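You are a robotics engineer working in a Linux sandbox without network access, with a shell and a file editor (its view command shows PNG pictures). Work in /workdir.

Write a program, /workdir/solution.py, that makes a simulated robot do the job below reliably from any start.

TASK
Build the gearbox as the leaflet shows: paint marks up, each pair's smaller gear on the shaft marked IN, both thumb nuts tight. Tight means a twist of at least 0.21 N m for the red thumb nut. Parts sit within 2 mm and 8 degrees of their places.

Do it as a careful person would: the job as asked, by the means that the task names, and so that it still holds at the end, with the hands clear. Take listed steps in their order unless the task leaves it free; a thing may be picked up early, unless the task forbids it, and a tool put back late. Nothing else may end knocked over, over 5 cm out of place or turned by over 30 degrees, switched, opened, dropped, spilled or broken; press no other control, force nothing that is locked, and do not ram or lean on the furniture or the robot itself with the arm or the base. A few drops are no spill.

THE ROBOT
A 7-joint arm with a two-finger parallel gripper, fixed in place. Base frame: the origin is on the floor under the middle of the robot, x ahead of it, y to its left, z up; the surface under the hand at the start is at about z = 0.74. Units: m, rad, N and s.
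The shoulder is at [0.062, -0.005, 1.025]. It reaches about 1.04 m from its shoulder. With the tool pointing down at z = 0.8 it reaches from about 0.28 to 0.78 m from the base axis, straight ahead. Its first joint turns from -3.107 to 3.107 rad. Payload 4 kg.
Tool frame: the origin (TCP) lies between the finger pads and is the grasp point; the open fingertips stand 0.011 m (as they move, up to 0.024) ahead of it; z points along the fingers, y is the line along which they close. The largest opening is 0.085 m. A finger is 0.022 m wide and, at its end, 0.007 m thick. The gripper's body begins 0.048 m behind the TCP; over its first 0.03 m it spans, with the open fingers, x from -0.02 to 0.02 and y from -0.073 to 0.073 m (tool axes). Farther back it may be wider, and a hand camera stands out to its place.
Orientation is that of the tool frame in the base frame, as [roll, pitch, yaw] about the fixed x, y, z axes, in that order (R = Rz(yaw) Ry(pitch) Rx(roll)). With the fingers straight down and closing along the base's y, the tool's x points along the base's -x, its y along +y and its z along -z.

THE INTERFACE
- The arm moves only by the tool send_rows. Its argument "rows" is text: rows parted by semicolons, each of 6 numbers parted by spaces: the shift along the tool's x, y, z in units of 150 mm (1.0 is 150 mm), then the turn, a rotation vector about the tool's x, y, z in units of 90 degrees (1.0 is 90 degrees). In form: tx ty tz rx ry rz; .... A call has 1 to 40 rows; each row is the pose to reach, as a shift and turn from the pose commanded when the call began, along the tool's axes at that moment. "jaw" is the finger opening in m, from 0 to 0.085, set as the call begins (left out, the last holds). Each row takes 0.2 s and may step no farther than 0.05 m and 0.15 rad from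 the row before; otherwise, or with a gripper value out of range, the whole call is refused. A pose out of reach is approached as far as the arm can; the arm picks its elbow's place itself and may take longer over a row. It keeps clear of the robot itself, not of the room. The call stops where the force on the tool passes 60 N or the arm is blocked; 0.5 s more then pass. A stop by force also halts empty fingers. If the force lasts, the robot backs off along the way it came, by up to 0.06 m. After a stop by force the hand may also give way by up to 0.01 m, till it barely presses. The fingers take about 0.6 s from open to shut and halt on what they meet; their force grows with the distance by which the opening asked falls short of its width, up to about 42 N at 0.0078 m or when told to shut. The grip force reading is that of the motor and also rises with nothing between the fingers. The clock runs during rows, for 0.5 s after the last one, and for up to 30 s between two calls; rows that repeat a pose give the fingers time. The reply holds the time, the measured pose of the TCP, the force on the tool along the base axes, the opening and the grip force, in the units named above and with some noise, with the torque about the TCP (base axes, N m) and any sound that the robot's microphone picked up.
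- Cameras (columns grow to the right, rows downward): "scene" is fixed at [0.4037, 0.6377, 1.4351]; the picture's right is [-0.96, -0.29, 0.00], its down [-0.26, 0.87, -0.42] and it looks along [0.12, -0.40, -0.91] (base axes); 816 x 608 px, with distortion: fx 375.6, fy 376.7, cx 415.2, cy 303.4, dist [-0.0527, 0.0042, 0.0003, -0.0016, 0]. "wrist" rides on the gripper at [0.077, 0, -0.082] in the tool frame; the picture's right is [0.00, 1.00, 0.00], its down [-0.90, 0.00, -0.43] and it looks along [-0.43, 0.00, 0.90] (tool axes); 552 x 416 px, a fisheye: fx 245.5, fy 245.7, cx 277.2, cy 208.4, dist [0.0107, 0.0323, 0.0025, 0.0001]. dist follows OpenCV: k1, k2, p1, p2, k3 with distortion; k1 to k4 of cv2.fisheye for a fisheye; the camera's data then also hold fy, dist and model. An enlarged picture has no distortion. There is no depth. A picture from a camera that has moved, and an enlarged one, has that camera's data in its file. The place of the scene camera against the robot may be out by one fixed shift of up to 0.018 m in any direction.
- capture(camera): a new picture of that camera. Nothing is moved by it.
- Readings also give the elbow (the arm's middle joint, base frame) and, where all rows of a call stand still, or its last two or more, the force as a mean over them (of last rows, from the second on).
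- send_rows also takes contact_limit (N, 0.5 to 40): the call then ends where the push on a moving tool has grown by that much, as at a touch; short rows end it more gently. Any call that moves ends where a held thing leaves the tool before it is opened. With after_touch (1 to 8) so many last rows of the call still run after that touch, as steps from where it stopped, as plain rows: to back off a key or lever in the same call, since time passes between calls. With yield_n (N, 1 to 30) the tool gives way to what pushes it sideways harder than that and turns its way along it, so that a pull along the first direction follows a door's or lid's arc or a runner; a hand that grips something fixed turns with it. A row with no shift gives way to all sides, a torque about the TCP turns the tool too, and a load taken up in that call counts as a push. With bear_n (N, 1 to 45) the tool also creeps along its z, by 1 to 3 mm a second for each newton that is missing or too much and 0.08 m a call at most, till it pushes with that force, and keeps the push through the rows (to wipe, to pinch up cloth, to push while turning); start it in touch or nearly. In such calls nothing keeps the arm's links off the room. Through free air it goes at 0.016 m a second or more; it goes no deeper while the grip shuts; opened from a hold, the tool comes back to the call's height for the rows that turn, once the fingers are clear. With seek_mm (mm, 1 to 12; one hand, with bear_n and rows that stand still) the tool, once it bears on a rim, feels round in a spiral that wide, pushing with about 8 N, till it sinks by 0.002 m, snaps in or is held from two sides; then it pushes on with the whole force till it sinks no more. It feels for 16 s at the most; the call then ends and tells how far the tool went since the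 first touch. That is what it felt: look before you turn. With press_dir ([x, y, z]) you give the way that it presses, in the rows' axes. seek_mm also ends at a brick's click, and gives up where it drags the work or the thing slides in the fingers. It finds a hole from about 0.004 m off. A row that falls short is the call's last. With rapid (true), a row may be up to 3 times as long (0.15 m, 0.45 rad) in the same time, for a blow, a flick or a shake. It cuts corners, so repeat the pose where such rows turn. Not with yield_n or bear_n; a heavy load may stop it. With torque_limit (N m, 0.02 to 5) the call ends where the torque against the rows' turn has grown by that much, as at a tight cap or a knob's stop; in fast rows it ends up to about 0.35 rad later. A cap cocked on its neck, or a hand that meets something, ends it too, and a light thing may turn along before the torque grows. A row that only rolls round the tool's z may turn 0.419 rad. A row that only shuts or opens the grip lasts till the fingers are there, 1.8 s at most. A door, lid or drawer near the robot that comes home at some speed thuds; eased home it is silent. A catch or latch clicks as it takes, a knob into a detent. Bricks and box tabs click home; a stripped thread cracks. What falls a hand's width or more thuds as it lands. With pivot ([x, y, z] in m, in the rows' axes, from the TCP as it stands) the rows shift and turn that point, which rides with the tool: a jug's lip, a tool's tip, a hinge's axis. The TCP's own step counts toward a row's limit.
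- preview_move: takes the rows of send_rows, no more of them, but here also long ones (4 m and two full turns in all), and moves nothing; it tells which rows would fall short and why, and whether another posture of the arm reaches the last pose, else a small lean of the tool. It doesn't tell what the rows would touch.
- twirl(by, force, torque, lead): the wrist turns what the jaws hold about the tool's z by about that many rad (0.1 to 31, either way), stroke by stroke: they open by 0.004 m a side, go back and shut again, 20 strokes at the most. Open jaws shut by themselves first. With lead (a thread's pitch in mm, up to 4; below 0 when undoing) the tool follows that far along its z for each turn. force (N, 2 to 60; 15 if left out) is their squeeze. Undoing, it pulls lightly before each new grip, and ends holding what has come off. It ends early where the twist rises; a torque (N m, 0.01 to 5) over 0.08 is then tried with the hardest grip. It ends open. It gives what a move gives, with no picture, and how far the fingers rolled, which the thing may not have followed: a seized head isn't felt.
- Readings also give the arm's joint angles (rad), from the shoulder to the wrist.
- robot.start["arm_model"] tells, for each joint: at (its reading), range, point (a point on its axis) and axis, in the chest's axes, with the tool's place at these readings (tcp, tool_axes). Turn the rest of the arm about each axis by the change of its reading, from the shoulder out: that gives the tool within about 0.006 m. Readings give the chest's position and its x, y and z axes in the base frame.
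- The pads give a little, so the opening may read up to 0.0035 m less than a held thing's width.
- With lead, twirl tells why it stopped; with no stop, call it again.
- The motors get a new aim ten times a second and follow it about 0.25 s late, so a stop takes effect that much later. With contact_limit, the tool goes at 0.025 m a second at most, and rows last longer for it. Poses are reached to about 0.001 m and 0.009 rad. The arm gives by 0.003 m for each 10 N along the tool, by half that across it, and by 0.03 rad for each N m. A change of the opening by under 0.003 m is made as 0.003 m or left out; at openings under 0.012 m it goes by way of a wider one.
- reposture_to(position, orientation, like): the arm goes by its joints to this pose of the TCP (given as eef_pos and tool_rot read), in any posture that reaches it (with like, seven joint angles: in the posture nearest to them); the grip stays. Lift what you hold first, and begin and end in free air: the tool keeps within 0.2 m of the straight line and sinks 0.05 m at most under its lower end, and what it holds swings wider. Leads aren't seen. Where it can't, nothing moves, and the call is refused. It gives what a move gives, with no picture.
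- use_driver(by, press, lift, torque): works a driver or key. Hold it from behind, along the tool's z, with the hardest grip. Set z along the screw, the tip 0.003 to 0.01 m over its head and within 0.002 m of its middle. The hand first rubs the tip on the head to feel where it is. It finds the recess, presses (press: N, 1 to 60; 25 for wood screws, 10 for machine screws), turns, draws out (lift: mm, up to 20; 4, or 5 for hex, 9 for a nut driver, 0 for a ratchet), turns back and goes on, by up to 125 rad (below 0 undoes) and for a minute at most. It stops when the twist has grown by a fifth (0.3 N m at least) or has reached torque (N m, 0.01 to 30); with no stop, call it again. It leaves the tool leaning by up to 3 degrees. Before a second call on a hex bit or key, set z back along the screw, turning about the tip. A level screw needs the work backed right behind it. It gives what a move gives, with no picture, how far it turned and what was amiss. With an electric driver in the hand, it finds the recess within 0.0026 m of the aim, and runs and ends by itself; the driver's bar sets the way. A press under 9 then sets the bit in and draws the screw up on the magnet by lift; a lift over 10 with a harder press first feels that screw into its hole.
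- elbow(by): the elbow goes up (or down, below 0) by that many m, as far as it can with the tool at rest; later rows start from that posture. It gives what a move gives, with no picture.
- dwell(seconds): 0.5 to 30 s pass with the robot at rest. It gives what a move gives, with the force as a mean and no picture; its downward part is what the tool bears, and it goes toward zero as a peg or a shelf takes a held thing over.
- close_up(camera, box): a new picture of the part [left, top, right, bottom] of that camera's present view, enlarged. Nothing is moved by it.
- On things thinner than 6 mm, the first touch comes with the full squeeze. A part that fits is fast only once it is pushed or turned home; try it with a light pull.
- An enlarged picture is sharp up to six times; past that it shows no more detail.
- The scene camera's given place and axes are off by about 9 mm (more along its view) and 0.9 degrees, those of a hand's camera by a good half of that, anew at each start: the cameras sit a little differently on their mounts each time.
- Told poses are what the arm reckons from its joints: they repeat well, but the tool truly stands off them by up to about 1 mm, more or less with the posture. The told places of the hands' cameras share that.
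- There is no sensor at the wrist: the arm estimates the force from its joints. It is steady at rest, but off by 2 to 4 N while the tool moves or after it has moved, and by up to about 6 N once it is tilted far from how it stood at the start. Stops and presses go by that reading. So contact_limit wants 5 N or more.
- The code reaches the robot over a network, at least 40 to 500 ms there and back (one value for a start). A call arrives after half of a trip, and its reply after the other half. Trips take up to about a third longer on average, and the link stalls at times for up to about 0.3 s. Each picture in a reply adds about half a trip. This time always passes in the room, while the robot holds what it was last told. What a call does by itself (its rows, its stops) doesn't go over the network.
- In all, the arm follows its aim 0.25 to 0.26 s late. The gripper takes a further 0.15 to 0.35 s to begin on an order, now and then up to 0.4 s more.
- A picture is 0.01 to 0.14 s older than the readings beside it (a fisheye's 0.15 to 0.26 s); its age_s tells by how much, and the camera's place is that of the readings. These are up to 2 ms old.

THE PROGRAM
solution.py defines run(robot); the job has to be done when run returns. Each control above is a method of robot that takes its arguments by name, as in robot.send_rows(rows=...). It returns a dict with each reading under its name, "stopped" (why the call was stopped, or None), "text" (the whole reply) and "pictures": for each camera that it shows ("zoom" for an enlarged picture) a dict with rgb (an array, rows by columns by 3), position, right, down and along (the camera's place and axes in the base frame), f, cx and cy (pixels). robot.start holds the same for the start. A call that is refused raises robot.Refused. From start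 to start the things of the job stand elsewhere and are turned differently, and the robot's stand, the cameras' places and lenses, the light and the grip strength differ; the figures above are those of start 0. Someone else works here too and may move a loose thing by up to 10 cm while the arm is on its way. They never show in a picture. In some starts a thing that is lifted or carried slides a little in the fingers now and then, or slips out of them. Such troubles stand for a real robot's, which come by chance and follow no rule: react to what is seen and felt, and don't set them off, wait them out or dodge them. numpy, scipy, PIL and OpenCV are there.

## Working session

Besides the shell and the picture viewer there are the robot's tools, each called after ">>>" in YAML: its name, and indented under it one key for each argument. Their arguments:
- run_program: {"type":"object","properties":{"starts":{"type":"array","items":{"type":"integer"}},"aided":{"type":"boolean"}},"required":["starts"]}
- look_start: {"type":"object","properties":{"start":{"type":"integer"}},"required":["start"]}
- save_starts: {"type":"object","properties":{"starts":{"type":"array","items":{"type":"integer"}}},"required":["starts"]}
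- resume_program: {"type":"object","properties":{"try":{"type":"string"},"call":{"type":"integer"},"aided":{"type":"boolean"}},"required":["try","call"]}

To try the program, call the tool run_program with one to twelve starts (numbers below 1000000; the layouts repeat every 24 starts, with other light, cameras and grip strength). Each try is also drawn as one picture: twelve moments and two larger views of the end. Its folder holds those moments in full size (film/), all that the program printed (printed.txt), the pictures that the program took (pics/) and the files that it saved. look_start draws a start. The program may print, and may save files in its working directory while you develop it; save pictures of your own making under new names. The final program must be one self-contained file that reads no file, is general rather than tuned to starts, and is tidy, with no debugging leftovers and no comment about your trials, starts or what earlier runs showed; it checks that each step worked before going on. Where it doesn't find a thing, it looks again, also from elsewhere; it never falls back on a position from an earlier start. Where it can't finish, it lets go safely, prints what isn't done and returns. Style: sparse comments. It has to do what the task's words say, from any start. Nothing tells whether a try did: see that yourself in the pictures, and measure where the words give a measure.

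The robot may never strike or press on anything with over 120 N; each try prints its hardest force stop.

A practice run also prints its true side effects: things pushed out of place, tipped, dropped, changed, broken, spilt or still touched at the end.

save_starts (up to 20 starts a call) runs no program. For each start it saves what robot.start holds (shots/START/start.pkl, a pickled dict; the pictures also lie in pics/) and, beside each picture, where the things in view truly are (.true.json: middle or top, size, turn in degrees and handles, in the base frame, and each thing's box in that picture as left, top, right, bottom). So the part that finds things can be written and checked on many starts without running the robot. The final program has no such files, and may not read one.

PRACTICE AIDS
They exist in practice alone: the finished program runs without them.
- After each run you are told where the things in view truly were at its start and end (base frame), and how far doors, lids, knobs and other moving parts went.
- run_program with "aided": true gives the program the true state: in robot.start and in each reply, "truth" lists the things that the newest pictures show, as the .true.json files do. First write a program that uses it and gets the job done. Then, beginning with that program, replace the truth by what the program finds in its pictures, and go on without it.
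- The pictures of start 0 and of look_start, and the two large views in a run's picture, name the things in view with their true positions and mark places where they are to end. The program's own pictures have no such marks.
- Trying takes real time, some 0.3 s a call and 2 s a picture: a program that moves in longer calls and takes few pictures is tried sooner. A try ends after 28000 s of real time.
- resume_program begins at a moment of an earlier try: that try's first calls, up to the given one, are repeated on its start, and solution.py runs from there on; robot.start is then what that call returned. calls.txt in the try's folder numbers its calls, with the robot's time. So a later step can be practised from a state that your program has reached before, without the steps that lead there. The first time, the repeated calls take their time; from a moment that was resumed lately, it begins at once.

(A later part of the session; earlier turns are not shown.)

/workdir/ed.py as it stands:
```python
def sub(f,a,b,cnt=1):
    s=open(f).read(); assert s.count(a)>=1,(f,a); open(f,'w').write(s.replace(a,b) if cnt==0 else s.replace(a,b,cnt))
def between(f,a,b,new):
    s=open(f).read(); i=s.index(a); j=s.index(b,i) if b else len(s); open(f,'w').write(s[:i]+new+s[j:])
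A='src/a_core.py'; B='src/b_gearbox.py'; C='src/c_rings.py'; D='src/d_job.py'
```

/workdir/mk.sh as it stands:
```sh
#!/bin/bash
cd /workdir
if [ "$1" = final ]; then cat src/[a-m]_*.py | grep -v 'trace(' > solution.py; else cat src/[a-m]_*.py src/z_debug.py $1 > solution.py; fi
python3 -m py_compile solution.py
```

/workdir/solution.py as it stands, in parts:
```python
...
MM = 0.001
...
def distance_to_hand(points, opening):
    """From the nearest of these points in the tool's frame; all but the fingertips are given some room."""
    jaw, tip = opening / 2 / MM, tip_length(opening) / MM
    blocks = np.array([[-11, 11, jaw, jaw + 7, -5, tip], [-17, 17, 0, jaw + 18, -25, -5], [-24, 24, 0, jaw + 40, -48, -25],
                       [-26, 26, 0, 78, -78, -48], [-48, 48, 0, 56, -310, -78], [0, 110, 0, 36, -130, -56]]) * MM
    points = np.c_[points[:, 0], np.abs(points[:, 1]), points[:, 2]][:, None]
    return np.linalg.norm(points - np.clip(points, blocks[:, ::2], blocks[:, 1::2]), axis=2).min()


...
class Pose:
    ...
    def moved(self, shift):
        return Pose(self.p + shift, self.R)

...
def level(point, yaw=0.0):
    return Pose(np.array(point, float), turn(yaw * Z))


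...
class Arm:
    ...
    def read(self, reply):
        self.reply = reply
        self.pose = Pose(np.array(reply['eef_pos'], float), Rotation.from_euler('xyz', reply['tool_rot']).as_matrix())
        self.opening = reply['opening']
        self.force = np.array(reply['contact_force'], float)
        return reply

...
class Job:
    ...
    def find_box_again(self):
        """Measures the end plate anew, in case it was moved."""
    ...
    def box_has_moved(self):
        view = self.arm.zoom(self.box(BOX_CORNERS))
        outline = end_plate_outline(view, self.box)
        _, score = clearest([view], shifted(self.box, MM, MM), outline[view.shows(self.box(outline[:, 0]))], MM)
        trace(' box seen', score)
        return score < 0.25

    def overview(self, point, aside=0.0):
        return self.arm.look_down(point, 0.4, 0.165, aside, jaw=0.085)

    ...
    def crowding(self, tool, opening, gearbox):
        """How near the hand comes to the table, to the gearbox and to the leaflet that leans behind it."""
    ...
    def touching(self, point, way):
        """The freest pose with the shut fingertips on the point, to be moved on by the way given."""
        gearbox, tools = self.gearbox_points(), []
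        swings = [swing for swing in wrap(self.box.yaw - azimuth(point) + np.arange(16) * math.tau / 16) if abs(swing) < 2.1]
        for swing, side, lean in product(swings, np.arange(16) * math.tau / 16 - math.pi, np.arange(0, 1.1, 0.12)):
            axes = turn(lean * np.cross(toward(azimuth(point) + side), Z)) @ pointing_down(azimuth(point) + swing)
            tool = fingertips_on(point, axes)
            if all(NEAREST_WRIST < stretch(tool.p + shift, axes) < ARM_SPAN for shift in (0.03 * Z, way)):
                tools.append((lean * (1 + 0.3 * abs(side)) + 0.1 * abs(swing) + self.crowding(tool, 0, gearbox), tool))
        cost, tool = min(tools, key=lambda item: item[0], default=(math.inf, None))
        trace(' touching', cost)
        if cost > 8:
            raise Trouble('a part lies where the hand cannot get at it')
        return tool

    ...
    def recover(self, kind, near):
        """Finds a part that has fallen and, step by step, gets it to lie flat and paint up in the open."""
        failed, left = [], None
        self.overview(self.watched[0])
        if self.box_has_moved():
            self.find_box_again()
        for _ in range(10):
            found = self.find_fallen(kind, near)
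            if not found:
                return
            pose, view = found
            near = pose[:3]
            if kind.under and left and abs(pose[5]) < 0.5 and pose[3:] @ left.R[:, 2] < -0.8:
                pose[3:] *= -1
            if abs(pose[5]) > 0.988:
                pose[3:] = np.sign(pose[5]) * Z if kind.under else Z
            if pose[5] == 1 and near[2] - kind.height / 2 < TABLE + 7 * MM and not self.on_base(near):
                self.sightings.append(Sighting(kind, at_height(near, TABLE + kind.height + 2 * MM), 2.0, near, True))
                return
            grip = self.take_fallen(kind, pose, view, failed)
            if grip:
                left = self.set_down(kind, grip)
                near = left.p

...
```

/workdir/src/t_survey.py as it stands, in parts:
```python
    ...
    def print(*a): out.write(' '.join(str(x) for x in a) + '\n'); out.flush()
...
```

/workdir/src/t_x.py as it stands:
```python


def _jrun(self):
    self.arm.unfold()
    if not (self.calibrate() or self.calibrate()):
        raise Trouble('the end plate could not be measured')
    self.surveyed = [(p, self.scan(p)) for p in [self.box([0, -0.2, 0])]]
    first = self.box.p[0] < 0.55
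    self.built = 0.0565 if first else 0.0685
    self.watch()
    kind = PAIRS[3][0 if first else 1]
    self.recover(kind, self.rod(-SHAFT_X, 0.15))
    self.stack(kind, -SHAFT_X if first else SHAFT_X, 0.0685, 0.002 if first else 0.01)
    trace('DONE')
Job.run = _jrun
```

>>> resume_program:
  try: "045_start74"
  call: 398
  aided: true

```text
start 74: the program ran to its end; ended at 1754 s after 469 calls; force stops 0; side effects: none; picture: runs/049_start74/film.png
truly, at the start (base frame, m): gearbox end plate middle [0.483, 0.301, 0.806], turned -47.0 degrees; bronze bush middle [0.532, 0.068, 0.748], turned -45.0 degrees; bronze bush middle [0.579, 0.114, 0.748], turned -45.0 degrees; small red marked gear middle [0.096, 0.379, 0.746], turned 57.0 degrees; large red marked gear middle [0.321, 0.66, 0.746], turned 22.0 degrees; small yellow marked gear middle [0.204, 0.367, 0.75], turned 24.0 degrees; large yellow marked gear middle [0.304, 0.403, 0.75], turned -45.0 degrees; small green marked gear middle [0.254, 0.34, 0.75], turned -45.0 degrees; large green marked gear middle [0.177, 0.53, 0.75], turned -45.0 degrees; small blue marked gear middle [0.109, 0.45, 0.75], turned -14.0 degrees; large blue marked gear middle [0.27, 0.567, 0.75], turned -92.0 degrees; white marked gear middle [0.044, 0.521, 0.746], turned 124.0 degrees; white marked gear middle [0.36, 0.485, 0.75], turned 163.0 degrees; black spacer middle [0.575, 0.025, 0.75], turned -45.0 degrees; black spacer middle [0.711, -0.021, 0.75], turned 169.0 degrees; bearing plate middle [0.749, 0.169, 0.755], turned -44.0 degrees
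truly, at the end (base frame, m): gearbox end plate middle [0.484, 0.308, 0.806], turned -48.0 degrees; bronze bush middle [0.47, 0.323, 0.768], turned -40.0 degrees; small red marked gear middle [0.47, 0.322, 0.779], turned 68.0 degrees; large red marked gear middle [0.497, 0.293, 0.779], turned -141.0 degrees; small yellow marked gear middle [0.47, 0.322, 0.791], turned -94.0 degrees; large yellow marked gear middle [0.497, 0.293, 0.791], turned -51.0 degrees; small green marked gear middle [0.47, 0.322, 0.803], turned 18.0 degrees; large green marked gear middle [0.497, 0.293, 0.803], turned -179.0 degrees; small blue marked gear middle [0.487, 0.306, 0.822], turned -150.0 degrees; large blue marked gear middle [0.27, 0.567, 0.75], turned -92.0 degrees; white marked gear middle [0.044, 0.521, 0.746], turned 124.0 degrees; white marked gear middle [0.36, 0.485, 0.75], turned 163.0 degrees; black spacer middle [0.575, 0.025, 0.75], turned -45.0 degrees; black spacer middle [0.711, -0.021, 0.75], turned 169.0 degrees; bearing plate middle [0.366, 0.185, 0.746], turned -59.0 degrees; small ball bearing middle [0.617, -0.018, 0.75], turned -45.0 degrees
Not done: no small blue gear was found
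```

```bash
cd /workdir && grep -v "seen " runs/048_start69/out.txt | cut -c1-200; grep -v "seen " runs/049_start74/out.txt | cut -c1-200
```

```text
[7] squares 0.6916
[19] mount [-0.     -0.004   0.002  -0.0051  0.0119  0.0006] [0.6049 0.2687 0.7518] -55.52 0.0009495 0.4453 6
[23]  watch [0.0362 0.2748 0.    ] -0.0006254 0.8193
[28]  fresh 0.0005754
[30]  fresh 0.003017
[36] FALLEN large blue gear [0.6049 0.2687 0.8323] 0.3154 [ 0.6103  0.2763  0.828  -0.8681  0.4249 -0.2568] [-3.3  8.7 76.2]
[36] SHOVE large blue gear [ 0.6103  0.2763  0.828  -0.8681  0.4249 -0.2568] [0.866 0.5   0.   ]
[36]  touching 0.7329
[39]  shoved [20.  11.7 -2.5] [1.  2.3 5.5] None
[42]  fresh 0.0406
[44]  fresh 0.001886
[50] FALLEN large blue gear [0.6049 0.2687 0.8323] 0.251 [0.6031 0.2798 0.8164 0.5874 0.7953 0.1499] [-10.3   4.8  64.6]
[52]  watch [-0.0698  0.0511  0.    ] -0.0004503 0.8012
[82] plate [0.8065 0.0775 0.7646] [ 0.003  0.003 -0.   ] 134.9 0.9907 0.9209
[82] plate grasp 0.3551 0 0.25 0
[84]  refit [0.8064 0.0774 0.7651] 0.7194
[86]  down [-0.3312  0.0013 -0.3416] None [ 0.4  2.2 -0.6]
[87]  shut 0.0439 35.5 [-0.9  2.2  0.1]
[87]  route [55, 55, 55, 59, 59, 80, 101, 102, 102, 102, 102, 78, 55, 55]
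[89] PLATE ASIDE [  10. -170.    0.] [ 0.2081 -1.0436  1.0058] 0.0439
[118] plate [0.471  0.1635 0.764 ] 0.7778
[120]  watch [ 0.0362 -0.2485  0.    ] -0.0007834 0.8072
[182] TROUBLE no large blue gear was found
[183] END
[7] squares 0.681
[19] mount [ 0.0021  0.0042  0.0027 -0.0061 -0.0026  0.0031] [0.4822 0.3014 0.7525] -46.84 0.0008256 0.4263 6
[23]  watch [-0.2318 -0.1193  0.    ] 0.0007033 0.8373
[28]  fresh 0.003269
[30]  fresh 0.002375
[36] FALLEN small blue gear [0.4822 0.3014 0.821 ] 0.3585 [ 0.4855  0.2993  0.8221  0.5009 -0.7295 -0.4657] [ 3.7  1.  69.5]
[36] SHOVE small blue gear [ 0.4855  0.2993  0.8221  0.5009 -0.7295 -0.4657] [0.5   0.866 0.   ]
[36]  touching 3.821
[39]  shoved [ 8.8  9.8 -5.8] [-11.1 -21.5  10.4] None
[40] UNFOLD [-0.428, 0.979, -1.134, 2.293, -0.3, -0.51, 0.983]
[41] POSTURE [-0.677, 0.454, -1.318, 2.087, -0.492, 0.082, 0.817] 1.406
[45]  fresh [0.1935 0.1392 0.1313 0.1204 0.1025]
[51] FALLEN small blue gear [0.5132 0.3252 0.758 ] 0.2822 [ 0.5297  0.3297  0.7633 -0.6827 -0.6382 -0.3558] [11.8 54.  10.7]
[57] FALLEN small blue gear [0.4988 0.3125 0.8725] 0.2564 [0.497  0.3015 0.8653 0.7311 0.6213 0.2821] [ 10.   10.9 112.8]
[63] FALLEN small blue gear [0.506  0.3189 0.815 ] 0.2215 [0.508  0.3253 0.8473 0.7276 0.6536 0.2083] [ 0.2 35.2 94.7]
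[69] FALLEN small blue gear [0.4247 0.3097 0.758 ] 0.4225 [0.428  0.2949 0.7545 0.7238 0.6814 0.1091] [-32.4 -44.    2. ]
[69] SHOVE small blue gear [0.428  0.2949 0.7545 0.7238 0.6814 0.1091] [-0.7071 -0.7071  0.    ]
[69]  touching 1.187
[72]  shoved [-15.3 -15.5 -19.8] [-0.8 -0.2  1.8] None
[75]  fresh [0.1928 0.1366 0.1279 0.1182 0.1042]
[81] FALLEN small blue gear [0.5142 0.3242 0.758 ] 0.2805 [ 0.5332  0.3267  0.76   -0.6881 -0.6371 -0.3473] [16.3 54.5  7.5]
[87] FALLEN small blue gear [0.4994 0.3119 0.8725] 0.2313 [0.4971 0.3014 0.8654 0.7327 0.6189 0.2831] [ 10.2  10.8 112.9]
[93] FALLEN small blue gear [0.5068 0.3181 0.815 ] 0.204 [0.5119 0.3222 0.843  0.7506 0.6347 0.1838] [ 5.1 35.9 90.4]
[99] FALLEN small blue gear [0.4237 0.3102 0.758 ] 0.4243 [ 0.4252  0.2935  0.7562 -0.6982 -0.711  -0.0837] [-33.3 -47.    3.7]
[99] SHOVE small blue gear [ 0.4252  0.2935  0.7562 -0.6982 -0.711  -0.0837] [-0.7071 -0.7071  0.    ]
[99]  touching 1.097
[102]  shoved [-15.5 -15.6 -17.6] [-0.6 -1.   1.7] None
[105]  fresh [0.1984 0.1416 0.1305 0.1199 0.1059]
[111] FALLEN small blue gear [0.5142 0.3247 0.758 ] 0.2791 [ 0.526   0.3336  0.7636 -0.6922 -0.621  -0.3677] [ 6.4 53.9 11. ]
[117] FALLEN small blue gear [0.4994 0.3124 0.8725] 0.2448 [0.4984 0.3029 0.8647 0.7098 0.5931 0.3801] [  9.9  12.8 112.1]
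[123] FALLEN small blue gear [0.5068 0.3186 0.815 ] 0.1579 [ 0.4962  0.3022  0.8127 -0.7329  0.3842  0.5614] [ 8.9 10.7 60.2]
[129] FALLEN small blue gear [0.4257 0.3097 0.758 ] 0.417 [ 0.4258  0.2935  0.7543 -0.7147 -0.6911 -0.1079] [-32.8 -46.6   1.8]
[129] SHOVE small blue gear [ 0.4258  0.2935  0.7543 -0.7147 -0.6911 -0.1079] [-0.7071 -0.7071  0.    ]
[129]  touching 1.113
[132]  shoved [-15.1 -15.4 -17.4] [-0.9  0.4  3.8] None
[135]  fresh [0.1921 0.1392 0.1316 0.1161 0.1013]
[141] FALLEN small blue gear [0.5132 0.3252 0.758 ] 0.2744 [ 0.5279  0.3317  0.7604 -0.6825 -0.6588 -0.3165] [ 9.1 54.1  7.8]
[147] FALLEN small blue gear [0.4986 0.3125 0.8725] 0.2518 [0.497  0.3021 0.8646 0.7203 0.626  0.2989] [  9.6  11.2 112.1]
[153] FALLEN small blue gear [0.5059 0.3189 0.815 ] 0.2041 [ 0.4892  0.3096  0.8348 -0.7823  0.5276  0.3311] [-1.3 10.7 82.2]
[159] FALLEN small blue gear [0.4237 0.3102 0.758 ] 0.4158 [ 0.4256  0.294   0.7546 -0.7077 -0.7033 -0.0674] [-33.3 -46.4   2.1]
[159] SHOVE small blue gear [ 0.4256  0.294   0.7546 -0.7077 -0.7033 -0.0674] [-0.7071 -0.7071  0.    ]
[159]  touching 1.127
[162]  shoved [-16.3 -15.7 -18.9] [-0.8 -1.4  2.5] None
[165]  fresh [0.1927 0.1351 0.1248 0.1164 0.1028]
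[171] FALLEN small blue gear [0.5147 0.3242 0.758 ] 0.285 [ 0.5232  0.3372  0.7624 -0.6915 -0.6278 -0.3573] [ 1.9 54.4  9.9]
[177] FALLEN small blue gear [0.4996 0.3119 0.8725] 0.236 [0.4974 0.3021 0.8654 0.6905 0.6544 0.3083] [  9.9  11.5 112.9]
[183] FALLEN small blue gear [0.5072 0.3181 0.815 ] 0.2059 [0.5087 0.3254 0.8457 0.7463 0.6349 0.2001] [ 0.6 35.7 93.2]
[189] FALLEN small blue gear [0.4252 0.3097 0.758 ] 0.4206 [0.4279 0.2952 0.7542 0.7412 0.6624 0.109 ] [-32.7 -43.9   1.6]
[189] SHOVE small blue gear [0.4279 0.2952 0.7542 0.7412 0.6624 0.109 ] [-0.7071 -0.7071  0.    ]
[189]  touching 1.199
[192]  shoved [-15.6 -15.5 -18.5] [-1.6 -1.2  2. ] None
[195]  fresh [0.1933 0.139  0.1313 0.1169 0.103 ]
[201] FALLEN small blue gear [0.5132 0.3252 0.758 ] 0.2855 [ 0.5204  0.3403  0.7625 -0.6803 -0.6338 -0.3681] [-2.3 54.4  9.9]
[207] FALLEN small blue gear [0.4991 0.3124 0.8725] 0.244 [0.4972 0.3015 0.8644 0.737  0.6055 0.3002] [ 10.2  11.  111.8]
[213] FALLEN small blue gear [0.5061 0.3188 0.815 ] 0.21 [0.5026 0.3325 0.8451 0.7506 0.6388 0.1686] [-8.8 36.1 92.6]
[219] FALLEN small blue gear [0.4247 0.3097 0.758 ] 0.4304 [0.4276 0.2954 0.755  0.7157 0.6883 0.1182] [-33.  -43.9   2.4]
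[219] SHOVE small blue gear [0.4276 0.2954 0.755  0.7157 0.6883 0.1182] [-0.7071 -0.7071  0.    ]
[219]  touching 1.182
[222]  shoved [-15.4 -15.5 -19.9] [-1.5 -1.8  0.7] None
[225]  fresh [0.197  0.1388 0.1322 0.1192 0.1041]
[231] FALLEN small blue gear [0.5137 0.3247 0.758 ] 0.2874 [ 0.5265  0.3336  0.7624 -0.6961 -0.6258 -0.3518] [ 6.8 54.3  9.9]
[237] FALLEN small blue gear [0.499  0.312  0.8725] 0.2528 [0.4971 0.3018 0.8654 0.7345 0.6204 0.275 ] [  9.8  11.1 112.9]
[243] FALLEN small blue gear [0.5064 0.3184 0.815 ] 0.2105 [ 0.4998  0.2985  0.8094 -0.8186  0.554   0.1517] [14.1 10.8 56.9]
[249] FALLEN small blue gear [0.4247 0.3097 0.758 ] 0.417 [0.4276 0.2952 0.7543 0.717  0.6896 0.1017] [-32.9 -44.1   1.7]
[249] SHOVE small blue gear [0.4276 0.2952 0.7543 0.717  0.6896 0.1017] [-0.7071 -0.7071  0.    ]
[249]  touching 1.195
[252]  shoved [-15.6 -15.9 -17.3] [-1.1 -0.8  1.5] None
[255]  fresh [0.1921 0.1384 0.1262 0.119  0.1039]
[261] FALLEN small blue gear [0.5142 0.3242 0.758 ] 0.281 [ 0.5223  0.3387  0.7606 -0.6895 -0.6247 -0.3666] [ 0.2 54.8  8. ]
[265] UNFOLD [-0.606, 0.307, -1.077, 1.791, 0.26, 0.864, 0.077]
[270] FALLEN small blue gear [0.4995 0.3124 0.8725] 0.2496 [0.4971 0.3018 0.8653 0.7217 0.6313 0.284 ] [  9.9  11.1 112.8]
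[276] FALLEN small blue gear [0.5069 0.3183 0.815 ] 0.2261 [ 0.5017  0.2984  0.8065 -0.6528  0.7448  0.1383] [15.5 12.2 54. ]
[282] FALLEN small blue gear [0.4267 0.3092 0.758 ] 0.4206 [0.4275 0.2953 0.7554 0.7203 0.6856 0.1058] [-33.  -44.1   2.8]
[282] SHOVE small blue gear [0.4275 0.2953 0.7554 0.7203 0.6856 0.1058] [-0.7071 -0.7071  0.    ]
[282]  touching 1.179
[285]  shoved [-15.2 -15.6 -18. ] [-2.  -1.2  2.3] None
[288]  fresh [0.1916 0.1388 0.1316 0.1161 0.1021]
[294] FALLEN small blue gear [0.5137 0.3247 0.758 ] 0.28 [ 0.5198  0.3414  0.7621 -0.6836 -0.6349 -0.3599] [-3.5 54.7  9.6]
[300] FALLEN small blue gear [0.4991 0.3123 0.8725] 0.2423 [0.4976 0.3021 0.8652 0.7009 0.6299 0.3347] [ 10.   11.7 112.7]
[306] FALLEN small blue gear [0.5064 0.3185 0.815 ] 0.2139 [0.5052 0.3286 0.8454 0.7379 0.648  0.1887] [-4.1 35.3 92.9]
[312] FALLEN small blue gear [0.4237 0.3102 0.758 ] 0.4267 [0.4273 0.2953 0.7538 0.7191 0.6865 0.1075] [-33.1 -44.3   1.3]
[312] SHOVE small blue gear [0.4273 0.2953 0.7538 0.7191 0.6865 0.1075] [-0.7071 -0.7071  0.    ]
[312]  touching 1.193
[315]  shoved [-15.4 -15.7 -16.9] [-1.3 -0.7  2.9] None
[318]  watch [-2.2  2.4  0. ] 0.0149 0.4759
[326]  box again [-4.4  5.6  0. ] -0.0138 0.7009 0.7905
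[328]  watch [-0.0786 -0.0206  0.    ] 0.0004722 0.8313
[334] UNFOLD [1.084, 0.241, -1.016, 1.73, 0.318, 1.117, -0.529]
[362] plate [0.7497 0.1716 0.761 ] [ 0.3623 -0.0092  0.0017] 136.3 0.7628 0.9158
[362] plate grasp 1.795 0 0.7 0
[364]  refit [0.7498 0.1718 0.7603] 0.7245
[366]  down [-0.0796 -0.0998  0.0686] None [0.5 2.1 3.5]
[367]  shut 0.0441 18.9 [0.4 2.4 3.5]
[367]  route [71, 71, 61, 61, 61, 64, 93, 122, 123, 123, 123, 123, 89, 56, 57]
[369] PLATE ASIDE [  10. -170.    0.] [ 0.6214 -0.4664  0.0951] 0.0441
[398] plate [0.3649 0.1861 0.764 ] 0.779
[400]  watch [ 0.0426 -0.0199  0.    ] 0.000946 0.8373
[417] UNFOLD [0.51, -0.559, -0.49, 2.173, -0.382, 1.353, 0.752]
[466] TROUBLE no small blue gear was found
[467] END
```

```bash
cd /workdir && cat > p.py <<'EOF'
from ed import *
sub(A,'''    blocks = np.array([[-11, 11, jaw, jaw + 7, -5, tip], [-17, 17, 0, jaw + 18, -25, -5], [-24, 24, 0, jaw + 40, -48, -25],
                       [-26, 26, 0, 78, -78, -48], [-48, 48, 0, 56, -310, -78], [0, 110, 0, 36, -130, -56]]) * MM
''','''    blocks = np.array([[-11, 11, jaw, jaw + 7, -5, tip], [-17, 17, jaw, jaw + 18, -25, -5],
                       [-24, 24, 0.7 * jaw, jaw + 40, -38, -25], [-24, 24, 0, jaw + 40, -48, -38],
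                       [-26, 26, 0, 78, -78, -48], [-48, 48, 0, 56, -310, -78], [0, 110, 0, 36, -130, -56]]) * MM
''')
sub(D,'''                tools.append((lean * (1 + 0.3 * abs(side)) + 0.1 * abs(swing) + self.crowding(tool, 0, gearbox), tool))
''','''                crowding = max(self.crowding(tool.moved(part * way), 0, gearbox) for part in (0, 0.5, 1))
                tools.append((lean * (1 + 0.3 * abs(side)) + 0.1 * abs(swing) + crowding, tool))
''')
sub(D,'''        self.overview(self.watched[0])
        if self.box_has_moved():
            self.find_box_again()
        for _ in range(10):
''','''        for _ in range(10):
            self.overview(self.watched[0])
            if self.box_has_moved():
                self.find_box_again()
''')
EOF
python3 p.py; ./mk.sh src/t_x.py; python3 - <<'EOF'
import time, numpy as np, math, importlib.util, os
os.chdir('/workdir/tmp')
spec=importlib.util.spec_from_file_location('s','/workdir/solution.py'); s=importlib.util.module_from_spec(spec); spec.loader.exec_module(s)
j=s.Job.__new__(s.Job); j.built=s.FLOOR
for bx in ([0.613,0.303,0.752],[0.647,0.236,0.752],[0.483,0.301,0.752]):
  j.box=s.level(bx,math.radians(-47))
  for loc in ([-0.0034,0.0297,0.0205],[0.02,0.024,0.0205],[0.05,0.0,0.0205],[0,0,0.0205],[0.05,0.02,0.0205],[-0.0034,-0.0297,0.0205]):
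    t=time.time(); out=j.box.R[:,1]*(1 if loc[1]>=0 else -1)
    try:
        tool=j.touching(j.box(loc)+0.005*out,0.022*out); print(bx,loc,'ok',round(tool.tilt,2),round(time.time()-t,1))
    except s.Trouble as e: print(bx,loc,'no',round(time.time()-t,1))
print(open('out.txt').read())
EOF
```

```text
[0.613, 0.303, 0.752] [-0.0034, 0.0297, 0.0205] no 0.7
[0.613, 0.303, 0.752] [0.02, 0.024, 0.0205] no 0.7
[0.613, 0.303, 0.752] [0.05, 0.0, 0.0205] no 0.8
[0.613, 0.303, 0.752] [0, 0, 0.0205] no 0.7
[0.613, 0.303, 0.752] [0.05, 0.02, 0.0205] no 0.7
[0.613, 0.303, 0.752] [-0.0034, -0.0297, 0.0205] ok 0.72 0.9
[0.647, 0.236, 0.752] [-0.0034, 0.0297, 0.0205] ok 0.6 0.7
[0.647, 0.236, 0.752] [0.02, 0.024, 0.0205] no 0.7
[0.647, 0.236, 0.752] [0.05, 0.0, 0.0205] no 0.7
[0.647, 0.236, 0.752] [0, 0, 0.0205] no 0.8
[0.647, 0.236, 0.752] [0.05, 0.02, 0.0205] no 0.7
[0.647, 0.236, 0.752] [-0.0034, -0.0297, 0.0205] ok 0.72 0.9
[0.483, 0.301, 0.752] [-0.0034, 0.0297, 0.0205] ok 0.24 1.1
[0.483, 0.301, 0.752] [0.02, 0.024, 0.0205] ok 0.48 0.8
[0.483, 0.301, 0.752] [0.05, 0.0, 0.0205] no 0.8
[0.483, 0.301, 0.752] [0, 0, 0.0205] no 0.9
[0.483, 0.301, 0.752] [0.05, 0.02, 0.0205] ok 0.48 0.8
[0.483, 0.301, 0.752] [-0.0034, -0.0297, 0.0205] ok 0.6 1.0
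[0]  touching 9.272
[0]  touching 17.01
[0]  touching 17.01
[0]  touching 17.01
[0]  touching 17.01
[0]  touching 1.094
[0]  touching 1.662
[0]  touching 17
[0]  touching 17
[0]  touching 17
[0]  touching 17
[0]  touching 1.088
[0]  touching 1.097
[0]  touching 1.589
[0]  touching 17.02
[0]  touching 17.01
[0]  touching 1.472
[0]  touching 1.188
```

```bash
cd /workdir && cat > p.py <<'EOF'
from ed import *
sub(A,'''[-24, 24, 0.7 * jaw, jaw + 40, -38, -25], [-24, 24, 0, jaw + 40, -48, -38],
                       [-26, 26, 0, 78, -78, -48],''','''[-22, 22, 0.7 * jaw, jaw + 40, -38, -25], [-22, 22, 0, jaw + 40, -48, -38],
                       [-22, 22, 0, 78, -78, -48],''')
EOF
python3 p.py; ./mk.sh src/t_x.py; python3 - <<'EOF'
import time, numpy as np, math, importlib.util, os
os.chdir('/workdir/tmp')
spec=importlib.util.spec_from_file_location('s','/workdir/solution.py'); s=importlib.util.module_from_spec(spec); spec.loader.exec_module(s)
j=s.Job.__new__(s.Job); j.built=s.FLOOR
for bx in ([0.613,0.303,0.752],[0.647,0.236,0.752],[0.483,0.301,0.752]):
  j.box=s.level(bx,math.radians(-47))
  for loc in ([-0.0034,0.0297,0.0205],[0.02,0.024,0.0205],[0.05,0.0,0.0205],[0,0,0.0205],[0.05,0.02,0.0205],[-0.0034,-0.0297,0.0205]):
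    t=time.time(); out=j.box.R[:,1]*(1 if loc[1]>0 else -1)
    try:
        tool=j.touching(j.box(loc)+0.005*out,0.022*out); print(bx,loc,'ok',round(tool.tilt,2),round(time.time()-t,1))
    except s.Trouble as e: print(bx,loc,'no',round(time.time()-t,1))
print(open('out.txt').read().replace('\n',' '))
EOF
```

```text
[0.613, 0.303, 0.752] [-0.0034, 0.0297, 0.0205] ok 0.12 0.9
[0.613, 0.303, 0.752] [0.02, 0.024, 0.0205] no 1.0
[0.613, 0.303, 0.752] [0.05, 0.0, 0.0205] ok 0.84 1.1
[0.613, 0.303, 0.752] [0, 0, 0.0205] ok 1.08 0.8
[0.613, 0.303, 0.752] [0.05, 0.02, 0.0205] no 0.7
[0.613, 0.303, 0.752] [-0.0034, -0.0297, 0.0205] ok 0.6 0.9
[0.647, 0.236, 0.752] [-0.0034, 0.0297, 0.0205] ok 0.12 0.7
[0.647, 0.236, 0.752] [0.02, 0.024, 0.0205] no 0.6
[0.647, 0.236, 0.752] [0.05, 0.0, 0.0205] ok 0.96 0.8
[0.647, 0.236, 0.752] [0, 0, 0.0205] ok 0.96 0.8
[0.647, 0.236, 0.752] [0.05, 0.02, 0.0205] no 0.6
[0.647, 0.236, 0.752] [-0.0034, -0.0297, 0.0205] ok 0.72 0.9
[0.483, 0.301, 0.752] [-0.0034, 0.0297, 0.0205] ok 0.12 0.9
[0.483, 0.301, 0.752] [0.02, 0.024, 0.0205] ok 0.48 0.9
[0.483, 0.301, 0.752] [0.05, 0.0, 0.0205] ok 0.84 0.9
[0.483, 0.301, 0.752] [0, 0, 0.0205] no 1.0
[0.483, 0.301, 0.752] [0.05, 0.02, 0.0205] ok 0.48 0.9
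[0.483, 0.301, 0.752] [-0.0034, -0.0297, 0.0205] ok 0.6 1.0
[0]  touching 0.9919 [0]  touching 17.01 [0]  touching 1.554 [0]  touching 2.701 [0]  touching 17.01 [0]  touching 1.085 [0]  touching 0.989 [0]  touching 17 [0]  touching 1.546 [0]  touching 1.774 [0]  touching 17 [0]  touching 1.037 [0]  touching 0.9699 [0]  touching 1.589 [0]  touching 1.592 [0]  touching 9.366 [0]  touching 1.408 [0]  touching 1.188 
```

>>> resume_program:
  try: "045_start69"
  call: 260
  aided: true

```text
start 69: the program ran to its end; ended at 754 s after 109 calls; force stops 0; side effects: none; picture: runs/050_start69/film.png
truly, at the start (base frame, m): gearbox end plate middle [0.605, 0.269, 0.806], turned -55.0 degrees; bronze bush middle [0.633, 0.032, 0.748], turned -45.0 degrees; bronze bush middle [0.679, 0.078, 0.748], turned -45.0 degrees; small red marked gear middle [0.295, 0.328, 0.75], turned -118.0 degrees; large red marked gear middle [0.418, 0.592, 0.746], turned -85.0 degrees; small yellow marked gear middle [0.161, 0.386, 0.746], turned 145.0 degrees; large yellow marked gear middle [0.41, 0.368, 0.75], turned -45.0 degrees; small green marked gear middle [0.361, 0.304, 0.75], turned -45.0 degrees; large green marked gear middle [0.11, 0.442, 0.746], turned 112.0 degrees; small blue marked gear middle [0.223, 0.422, 0.75], turned 161.0 degrees; large blue marked gear middle [0.428, 0.475, 0.75], turned -112.0 degrees; white marked gear middle [0.203, 0.537, 0.746], turned -130.0 degrees; white marked gear middle [0.498, 0.407, 0.75], turned 48.0 degrees; black spacer middle [0.675, -0.01, 0.75], turned -45.0 degrees; black spacer middle [0.796, -0.073, 0.75], turned -5.0 degrees; bearing plate middle [0.806, 0.078, 0.758], turned -45.0 degrees
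truly, at the end (base frame, m): gearbox end plate middle [0.604, 0.269, 0.806], turned -55.0 degrees; bronze bush middle [0.593, 0.286, 0.768], turned -62.0 degrees; small red marked gear middle [0.593, 0.286, 0.779], turned 134.0 degrees; large red marked gear middle [0.616, 0.253, 0.779], turned -31.0 degrees; small yellow marked gear middle [0.593, 0.286, 0.791], turned 179.0 degrees; large yellow marked gear middle [0.616, 0.253, 0.791], turned -29.0 degrees; small green marked gear middle [0.593, 0.286, 0.803], turned -37.0 degrees; large green marked gear middle [0.616, 0.253, 0.803], turned -7.0 degrees; small blue marked gear middle [0.593, 0.286, 0.815], turned 36.0 degrees; large blue marked gear middle [0.616, 0.253, 0.815], turned -50.0 degrees; white marked gear middle [0.203, 0.537, 0.746], turned -130.0 degrees; white marked gear middle [0.498, 0.407, 0.75], turned 48.0 degrees; black spacer middle [0.675, -0.01, 0.75], turned -45.0 degrees; black spacer middle [0.796, -0.073, 0.75], turned -5.0 degrees; bearing plate middle [0.806, 0.078, 0.758], turned -45.0 degrees; small ball bearing middle [0.718, -0.053, 0.75], turned -45.0 degrees
```

>>> resume_program:
  try: "045_start74"
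  call: 398
  aided: true

```text
start 74: the program ran to its end; ended at 938 s after 74 calls; force stops 0; side effects: none; picture: runs/051_start74/film.png
truly, at the start (base frame, m): gearbox end plate middle [0.483, 0.301, 0.806], turned -47.0 degrees; bronze bush middle [0.532, 0.068, 0.748], turned -45.0 degrees; bronze bush middle [0.579, 0.114, 0.748], turned -45.0 degrees; small red marked gear middle [0.096, 0.379, 0.746], turned 57.0 degrees; large red marked gear middle [0.321, 0.66, 0.746], turned 22.0 degrees; small yellow marked gear middle [0.204, 0.367, 0.75], turned 24.0 degrees; large yellow marked gear middle [0.304, 0.403, 0.75], turned -45.0 degrees; small green marked gear middle [0.254, 0.34, 0.75], turned -45.0 degrees; large green marked gear middle [0.177, 0.53, 0.75], turned -45.0 degrees; small blue marked gear middle [0.109, 0.45, 0.75], turned -14.0 degrees; large blue marked gear middle [0.27, 0.567, 0.75], turned -92.0 degrees; white marked gear middle [0.044, 0.521, 0.746], turned 124.0 degrees; white marked gear middle [0.36, 0.485, 0.75], turned 163.0 degrees; black spacer middle [0.575, 0.025, 0.75], turned -45.0 degrees; black spacer middle [0.711, -0.021, 0.75], turned 169.0 degrees; bearing plate middle [0.749, 0.169, 0.755], turned -44.0 degrees
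truly, at the end (base frame, m): gearbox end plate middle [0.483, 0.301, 0.806], turned -47.0 degrees; bronze bush middle [0.469, 0.315, 0.768], turned -41.0 degrees; small red marked gear middle [0.469, 0.315, 0.779], turned 67.0 degrees; large red marked gear middle [0.496, 0.286, 0.779], turned -140.0 degrees; small yellow marked gear middle [0.469, 0.315, 0.791], turned -96.0 degrees; large yellow marked gear middle [0.497, 0.286, 0.791], turned -50.0 degrees; small green marked gear middle [0.469, 0.315, 0.803], turned 14.0 degrees; large green marked gear middle [0.496, 0.286, 0.803], turned -177.0 degrees; small blue marked gear middle [0.469, 0.315, 0.815], turned -157.0 degrees; large blue marked gear middle [0.27, 0.567, 0.75], turned -92.0 degrees; white marked gear middle [0.044, 0.521, 0.746], turned 124.0 degrees; white marked gear middle [0.36, 0.485, 0.75], turned 163.0 degrees; black spacer middle [0.575, 0.025, 0.75], turned -45.0 degrees; black spacer middle [0.711, -0.021, 0.75], turned 169.0 degrees; bearing plate middle [0.749, 0.169, 0.755], turned -44.0 degrees; small ball bearing middle [0.617, -0.018, 0.75], turned -45.0 degrees
```

```bash
cd /workdir && grep -vE "seen |fresh" runs/050_start69/out.txt | cut -c1-170 | head -40; grep -vE "seen |fresh" runs/051_start74/out.txt | cut -c1-170 | head -40
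```

```text
[7] squares 0.691
[19] mount [-0.     -0.0037  0.0016 -0.0054  0.0113  0.0001] [0.6046 0.2688 0.7526] -55.5 0.0009815 0.4208 6
[23]  watch [-0.3211  0.0897  0.    ] 0.0003635 0.8072
[36] FALLEN large blue gear [0.6046 0.2688 0.8331] 0.2992 [ 0.6123  0.2753  0.83    0.8719 -0.4366  0.2218] [-1.   9.9 77.4]
[36]  fallen grasp 1.254 -60 0.21 0.0558
[39]  down [ 0.2174 -0.2172 -0.385 ] None [-0.2  1.8  0.3]
[40]  shut 0.0461 40.5 [0.1 2.  2.7]
[40]  route [146, 184, 184, 184, 184, 176, 154, 131, 131, 131, 94, 58]
[42]  set down 1.559 [-0.5  0.5 -3.7] 0.0461 [1.332, 1.262, 0.731, 1.445, 0.199, 1.084, -2.159] None
[55] FALLEN large blue gear [0.4923 0.1961 0.758 ] 0.6797 [ 0.4962  0.197   0.7458 -0.0124 -0.0144 -0.9998] [  -2.2 -130.1   -6.8]
[55]  fallen grasp 0.2285 -50 1 0.0558
[58]  down [0.4089 0.3036 0.2575] None [ 2.   2.5 -1.9]
[59]  shut 0.0461 41.2 [ 2.4  2.1 -2. ]
[59]  route [54, 57, 60, 63, 65, 66, 67, 67, 67, 67, 67, 66, 64, 62, 58]
[61]  set down -0.5508 [-0.1973 -0.1654  0.1369] 0.0461 [-0.204, 0.946, -0.445, 1.618, -0.223, 0.822, -1.087] stopped in row 10: the force on the tool changed by as much 
[74] FALLEN large blue gear [0.4908 0.1941 0.758 ] 0.4588 [ 0.4892  0.1921  0.7636 -0.4017  0.9157  0.0113] [  -2.1 -138.7   11. ]
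[74]  fallen grasp 0.2436 -85 0 0.0558
[77]  down [0.3281 0.0413 0.0793] None [0.7 1.2 0.5]
[78]  shut 0.0461 40.8 [0.2 0.3 0.6]
[78]  route [68, 68, 68, 68, 68, 67, 65, 62]
[80]  set down -1.555 [ 0.   0.2 -2.2] 0.0461 [-0.318, 1.052, -0.562, 1.56, -0.216, 0.899, -1.045] None
[93] FALLEN large blue gear [0.4953 0.1916 0.758 ] 0.6276 [ 0.4988  0.1922  0.7466 -0.0168 -0.0107  0.9998] [   3.2 -130.7   -6. ]
[95]  watch [-0.2645 -0.1956  0.    ] 0.0003567 0.8193
[97] grasp large blue gear [0.4983 0.1927 0.754 ] 0.3233 -50 0 0.0558
[99]  fit [0.4984 0.1924 0.7529] [ 0.0165  0.0231 -0.0001] 0.8229
[101]  down [-0.128 -0.29  -0.19 ] None [-0.6  1.6  0.5]
[102]  shut 0.0461 33.1 [-0.7  1.3  0.6]
[102]  route [60, 96, 96, 131, 166, 166, 166, 160]
[103]  entered [-0.0742  0.1289  0.0664] [ 0.6  0.5 -0.8]
[104]  lowered [ -0.3   0.3 -41.1] [0.1258 0.4289 0.3664]  [ 0.4  0.4 -0.2]
[108]  seat large blue gear [-0.2577  0.3059  1.    ] 0.8198 [ 36.5  69.  141. ]
[108] DONE
[109] END
[7] squares 0.6803
[19] mount [ 0.0021  0.0039  0.003  -0.0062 -0.0027  0.0042] [0.4824 0.3013 0.7521] -46.89 0.001048 0.3897 5
[23]  watch [-0.0189 -0.0172  0.    ] -0.0009196 0.8253
[36] FALLEN small blue gear [0.4824 0.3013 0.8206] 0.32 [ 0.4856  0.2992  0.8215  0.5151 -0.7444 -0.4248] [ 3.6  0.9 69.4]
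[36]  fallen grasp 0.7584 -85 0 0.0486
[39]  down [ 0.2249  0.1663 -0.3507] None [1.1 0.5 1.4]
[40]  shut 0.0389 18.5 [0.6 0.6 1.4]
[40]  route [139, 179, 179, 179, 179, 166, 143, 120, 126, 126, 126, 91, 55]
[42]  set down 2.018 [ 0.3  0.3 -2. ] 0.0389 [1.614, 1.182, 0.677, 1.738, 0.246, 0.951, -2.309] None
[52] POSTURE [1.712, -0.264, 1.62, 2.466, 0.154, 0.311, 0.422] 1.433
[53] UNFOLD [1.712, -0.264, 1.62, 2.466, 0.154, 0.311, 0.422]
[58] FALLEN small blue gear [0.3809 0.2211 0.758 ] 0.6017 [ 0.3846  0.2233  0.7454 -0.0202  0.0338  0.9992] [  -9.9 -124.7   -6.8]
[60]  watch [-0.2895  0.066   0.    ] 3.541e-05 0.8133
[62] grasp small blue gear [0.3836 0.2233 0.754 ] 0.3349 -50 0 0.0486
[64]  fit [0.3839 0.2233 0.752 ] [-0.0056  0.0158  0.    ] 0.6875
[66]  down [-0.2454  0.4502 -0.075 ] None [0.6 0.6 2.1]
[67]  shut 0.0389 18.5 [0.1 0.5 2.4]
[67]  route [60, 96, 96, 132, 167, 167, 167, 160]
[68]  entered [-0.086  -0.5841  0.0912] [0.4 1.  0.8]
[69]  lowered [  0.4   0.4 -48. ] [ 0.614  -0.0841  0.1905]  [0.7 1.  1.2]
[73]  seat small blue gear [-0.2577  0.3059  0.    ] 0.8318 [ 36.5  70.7 144.2]
[73] DONE
[74] END
```

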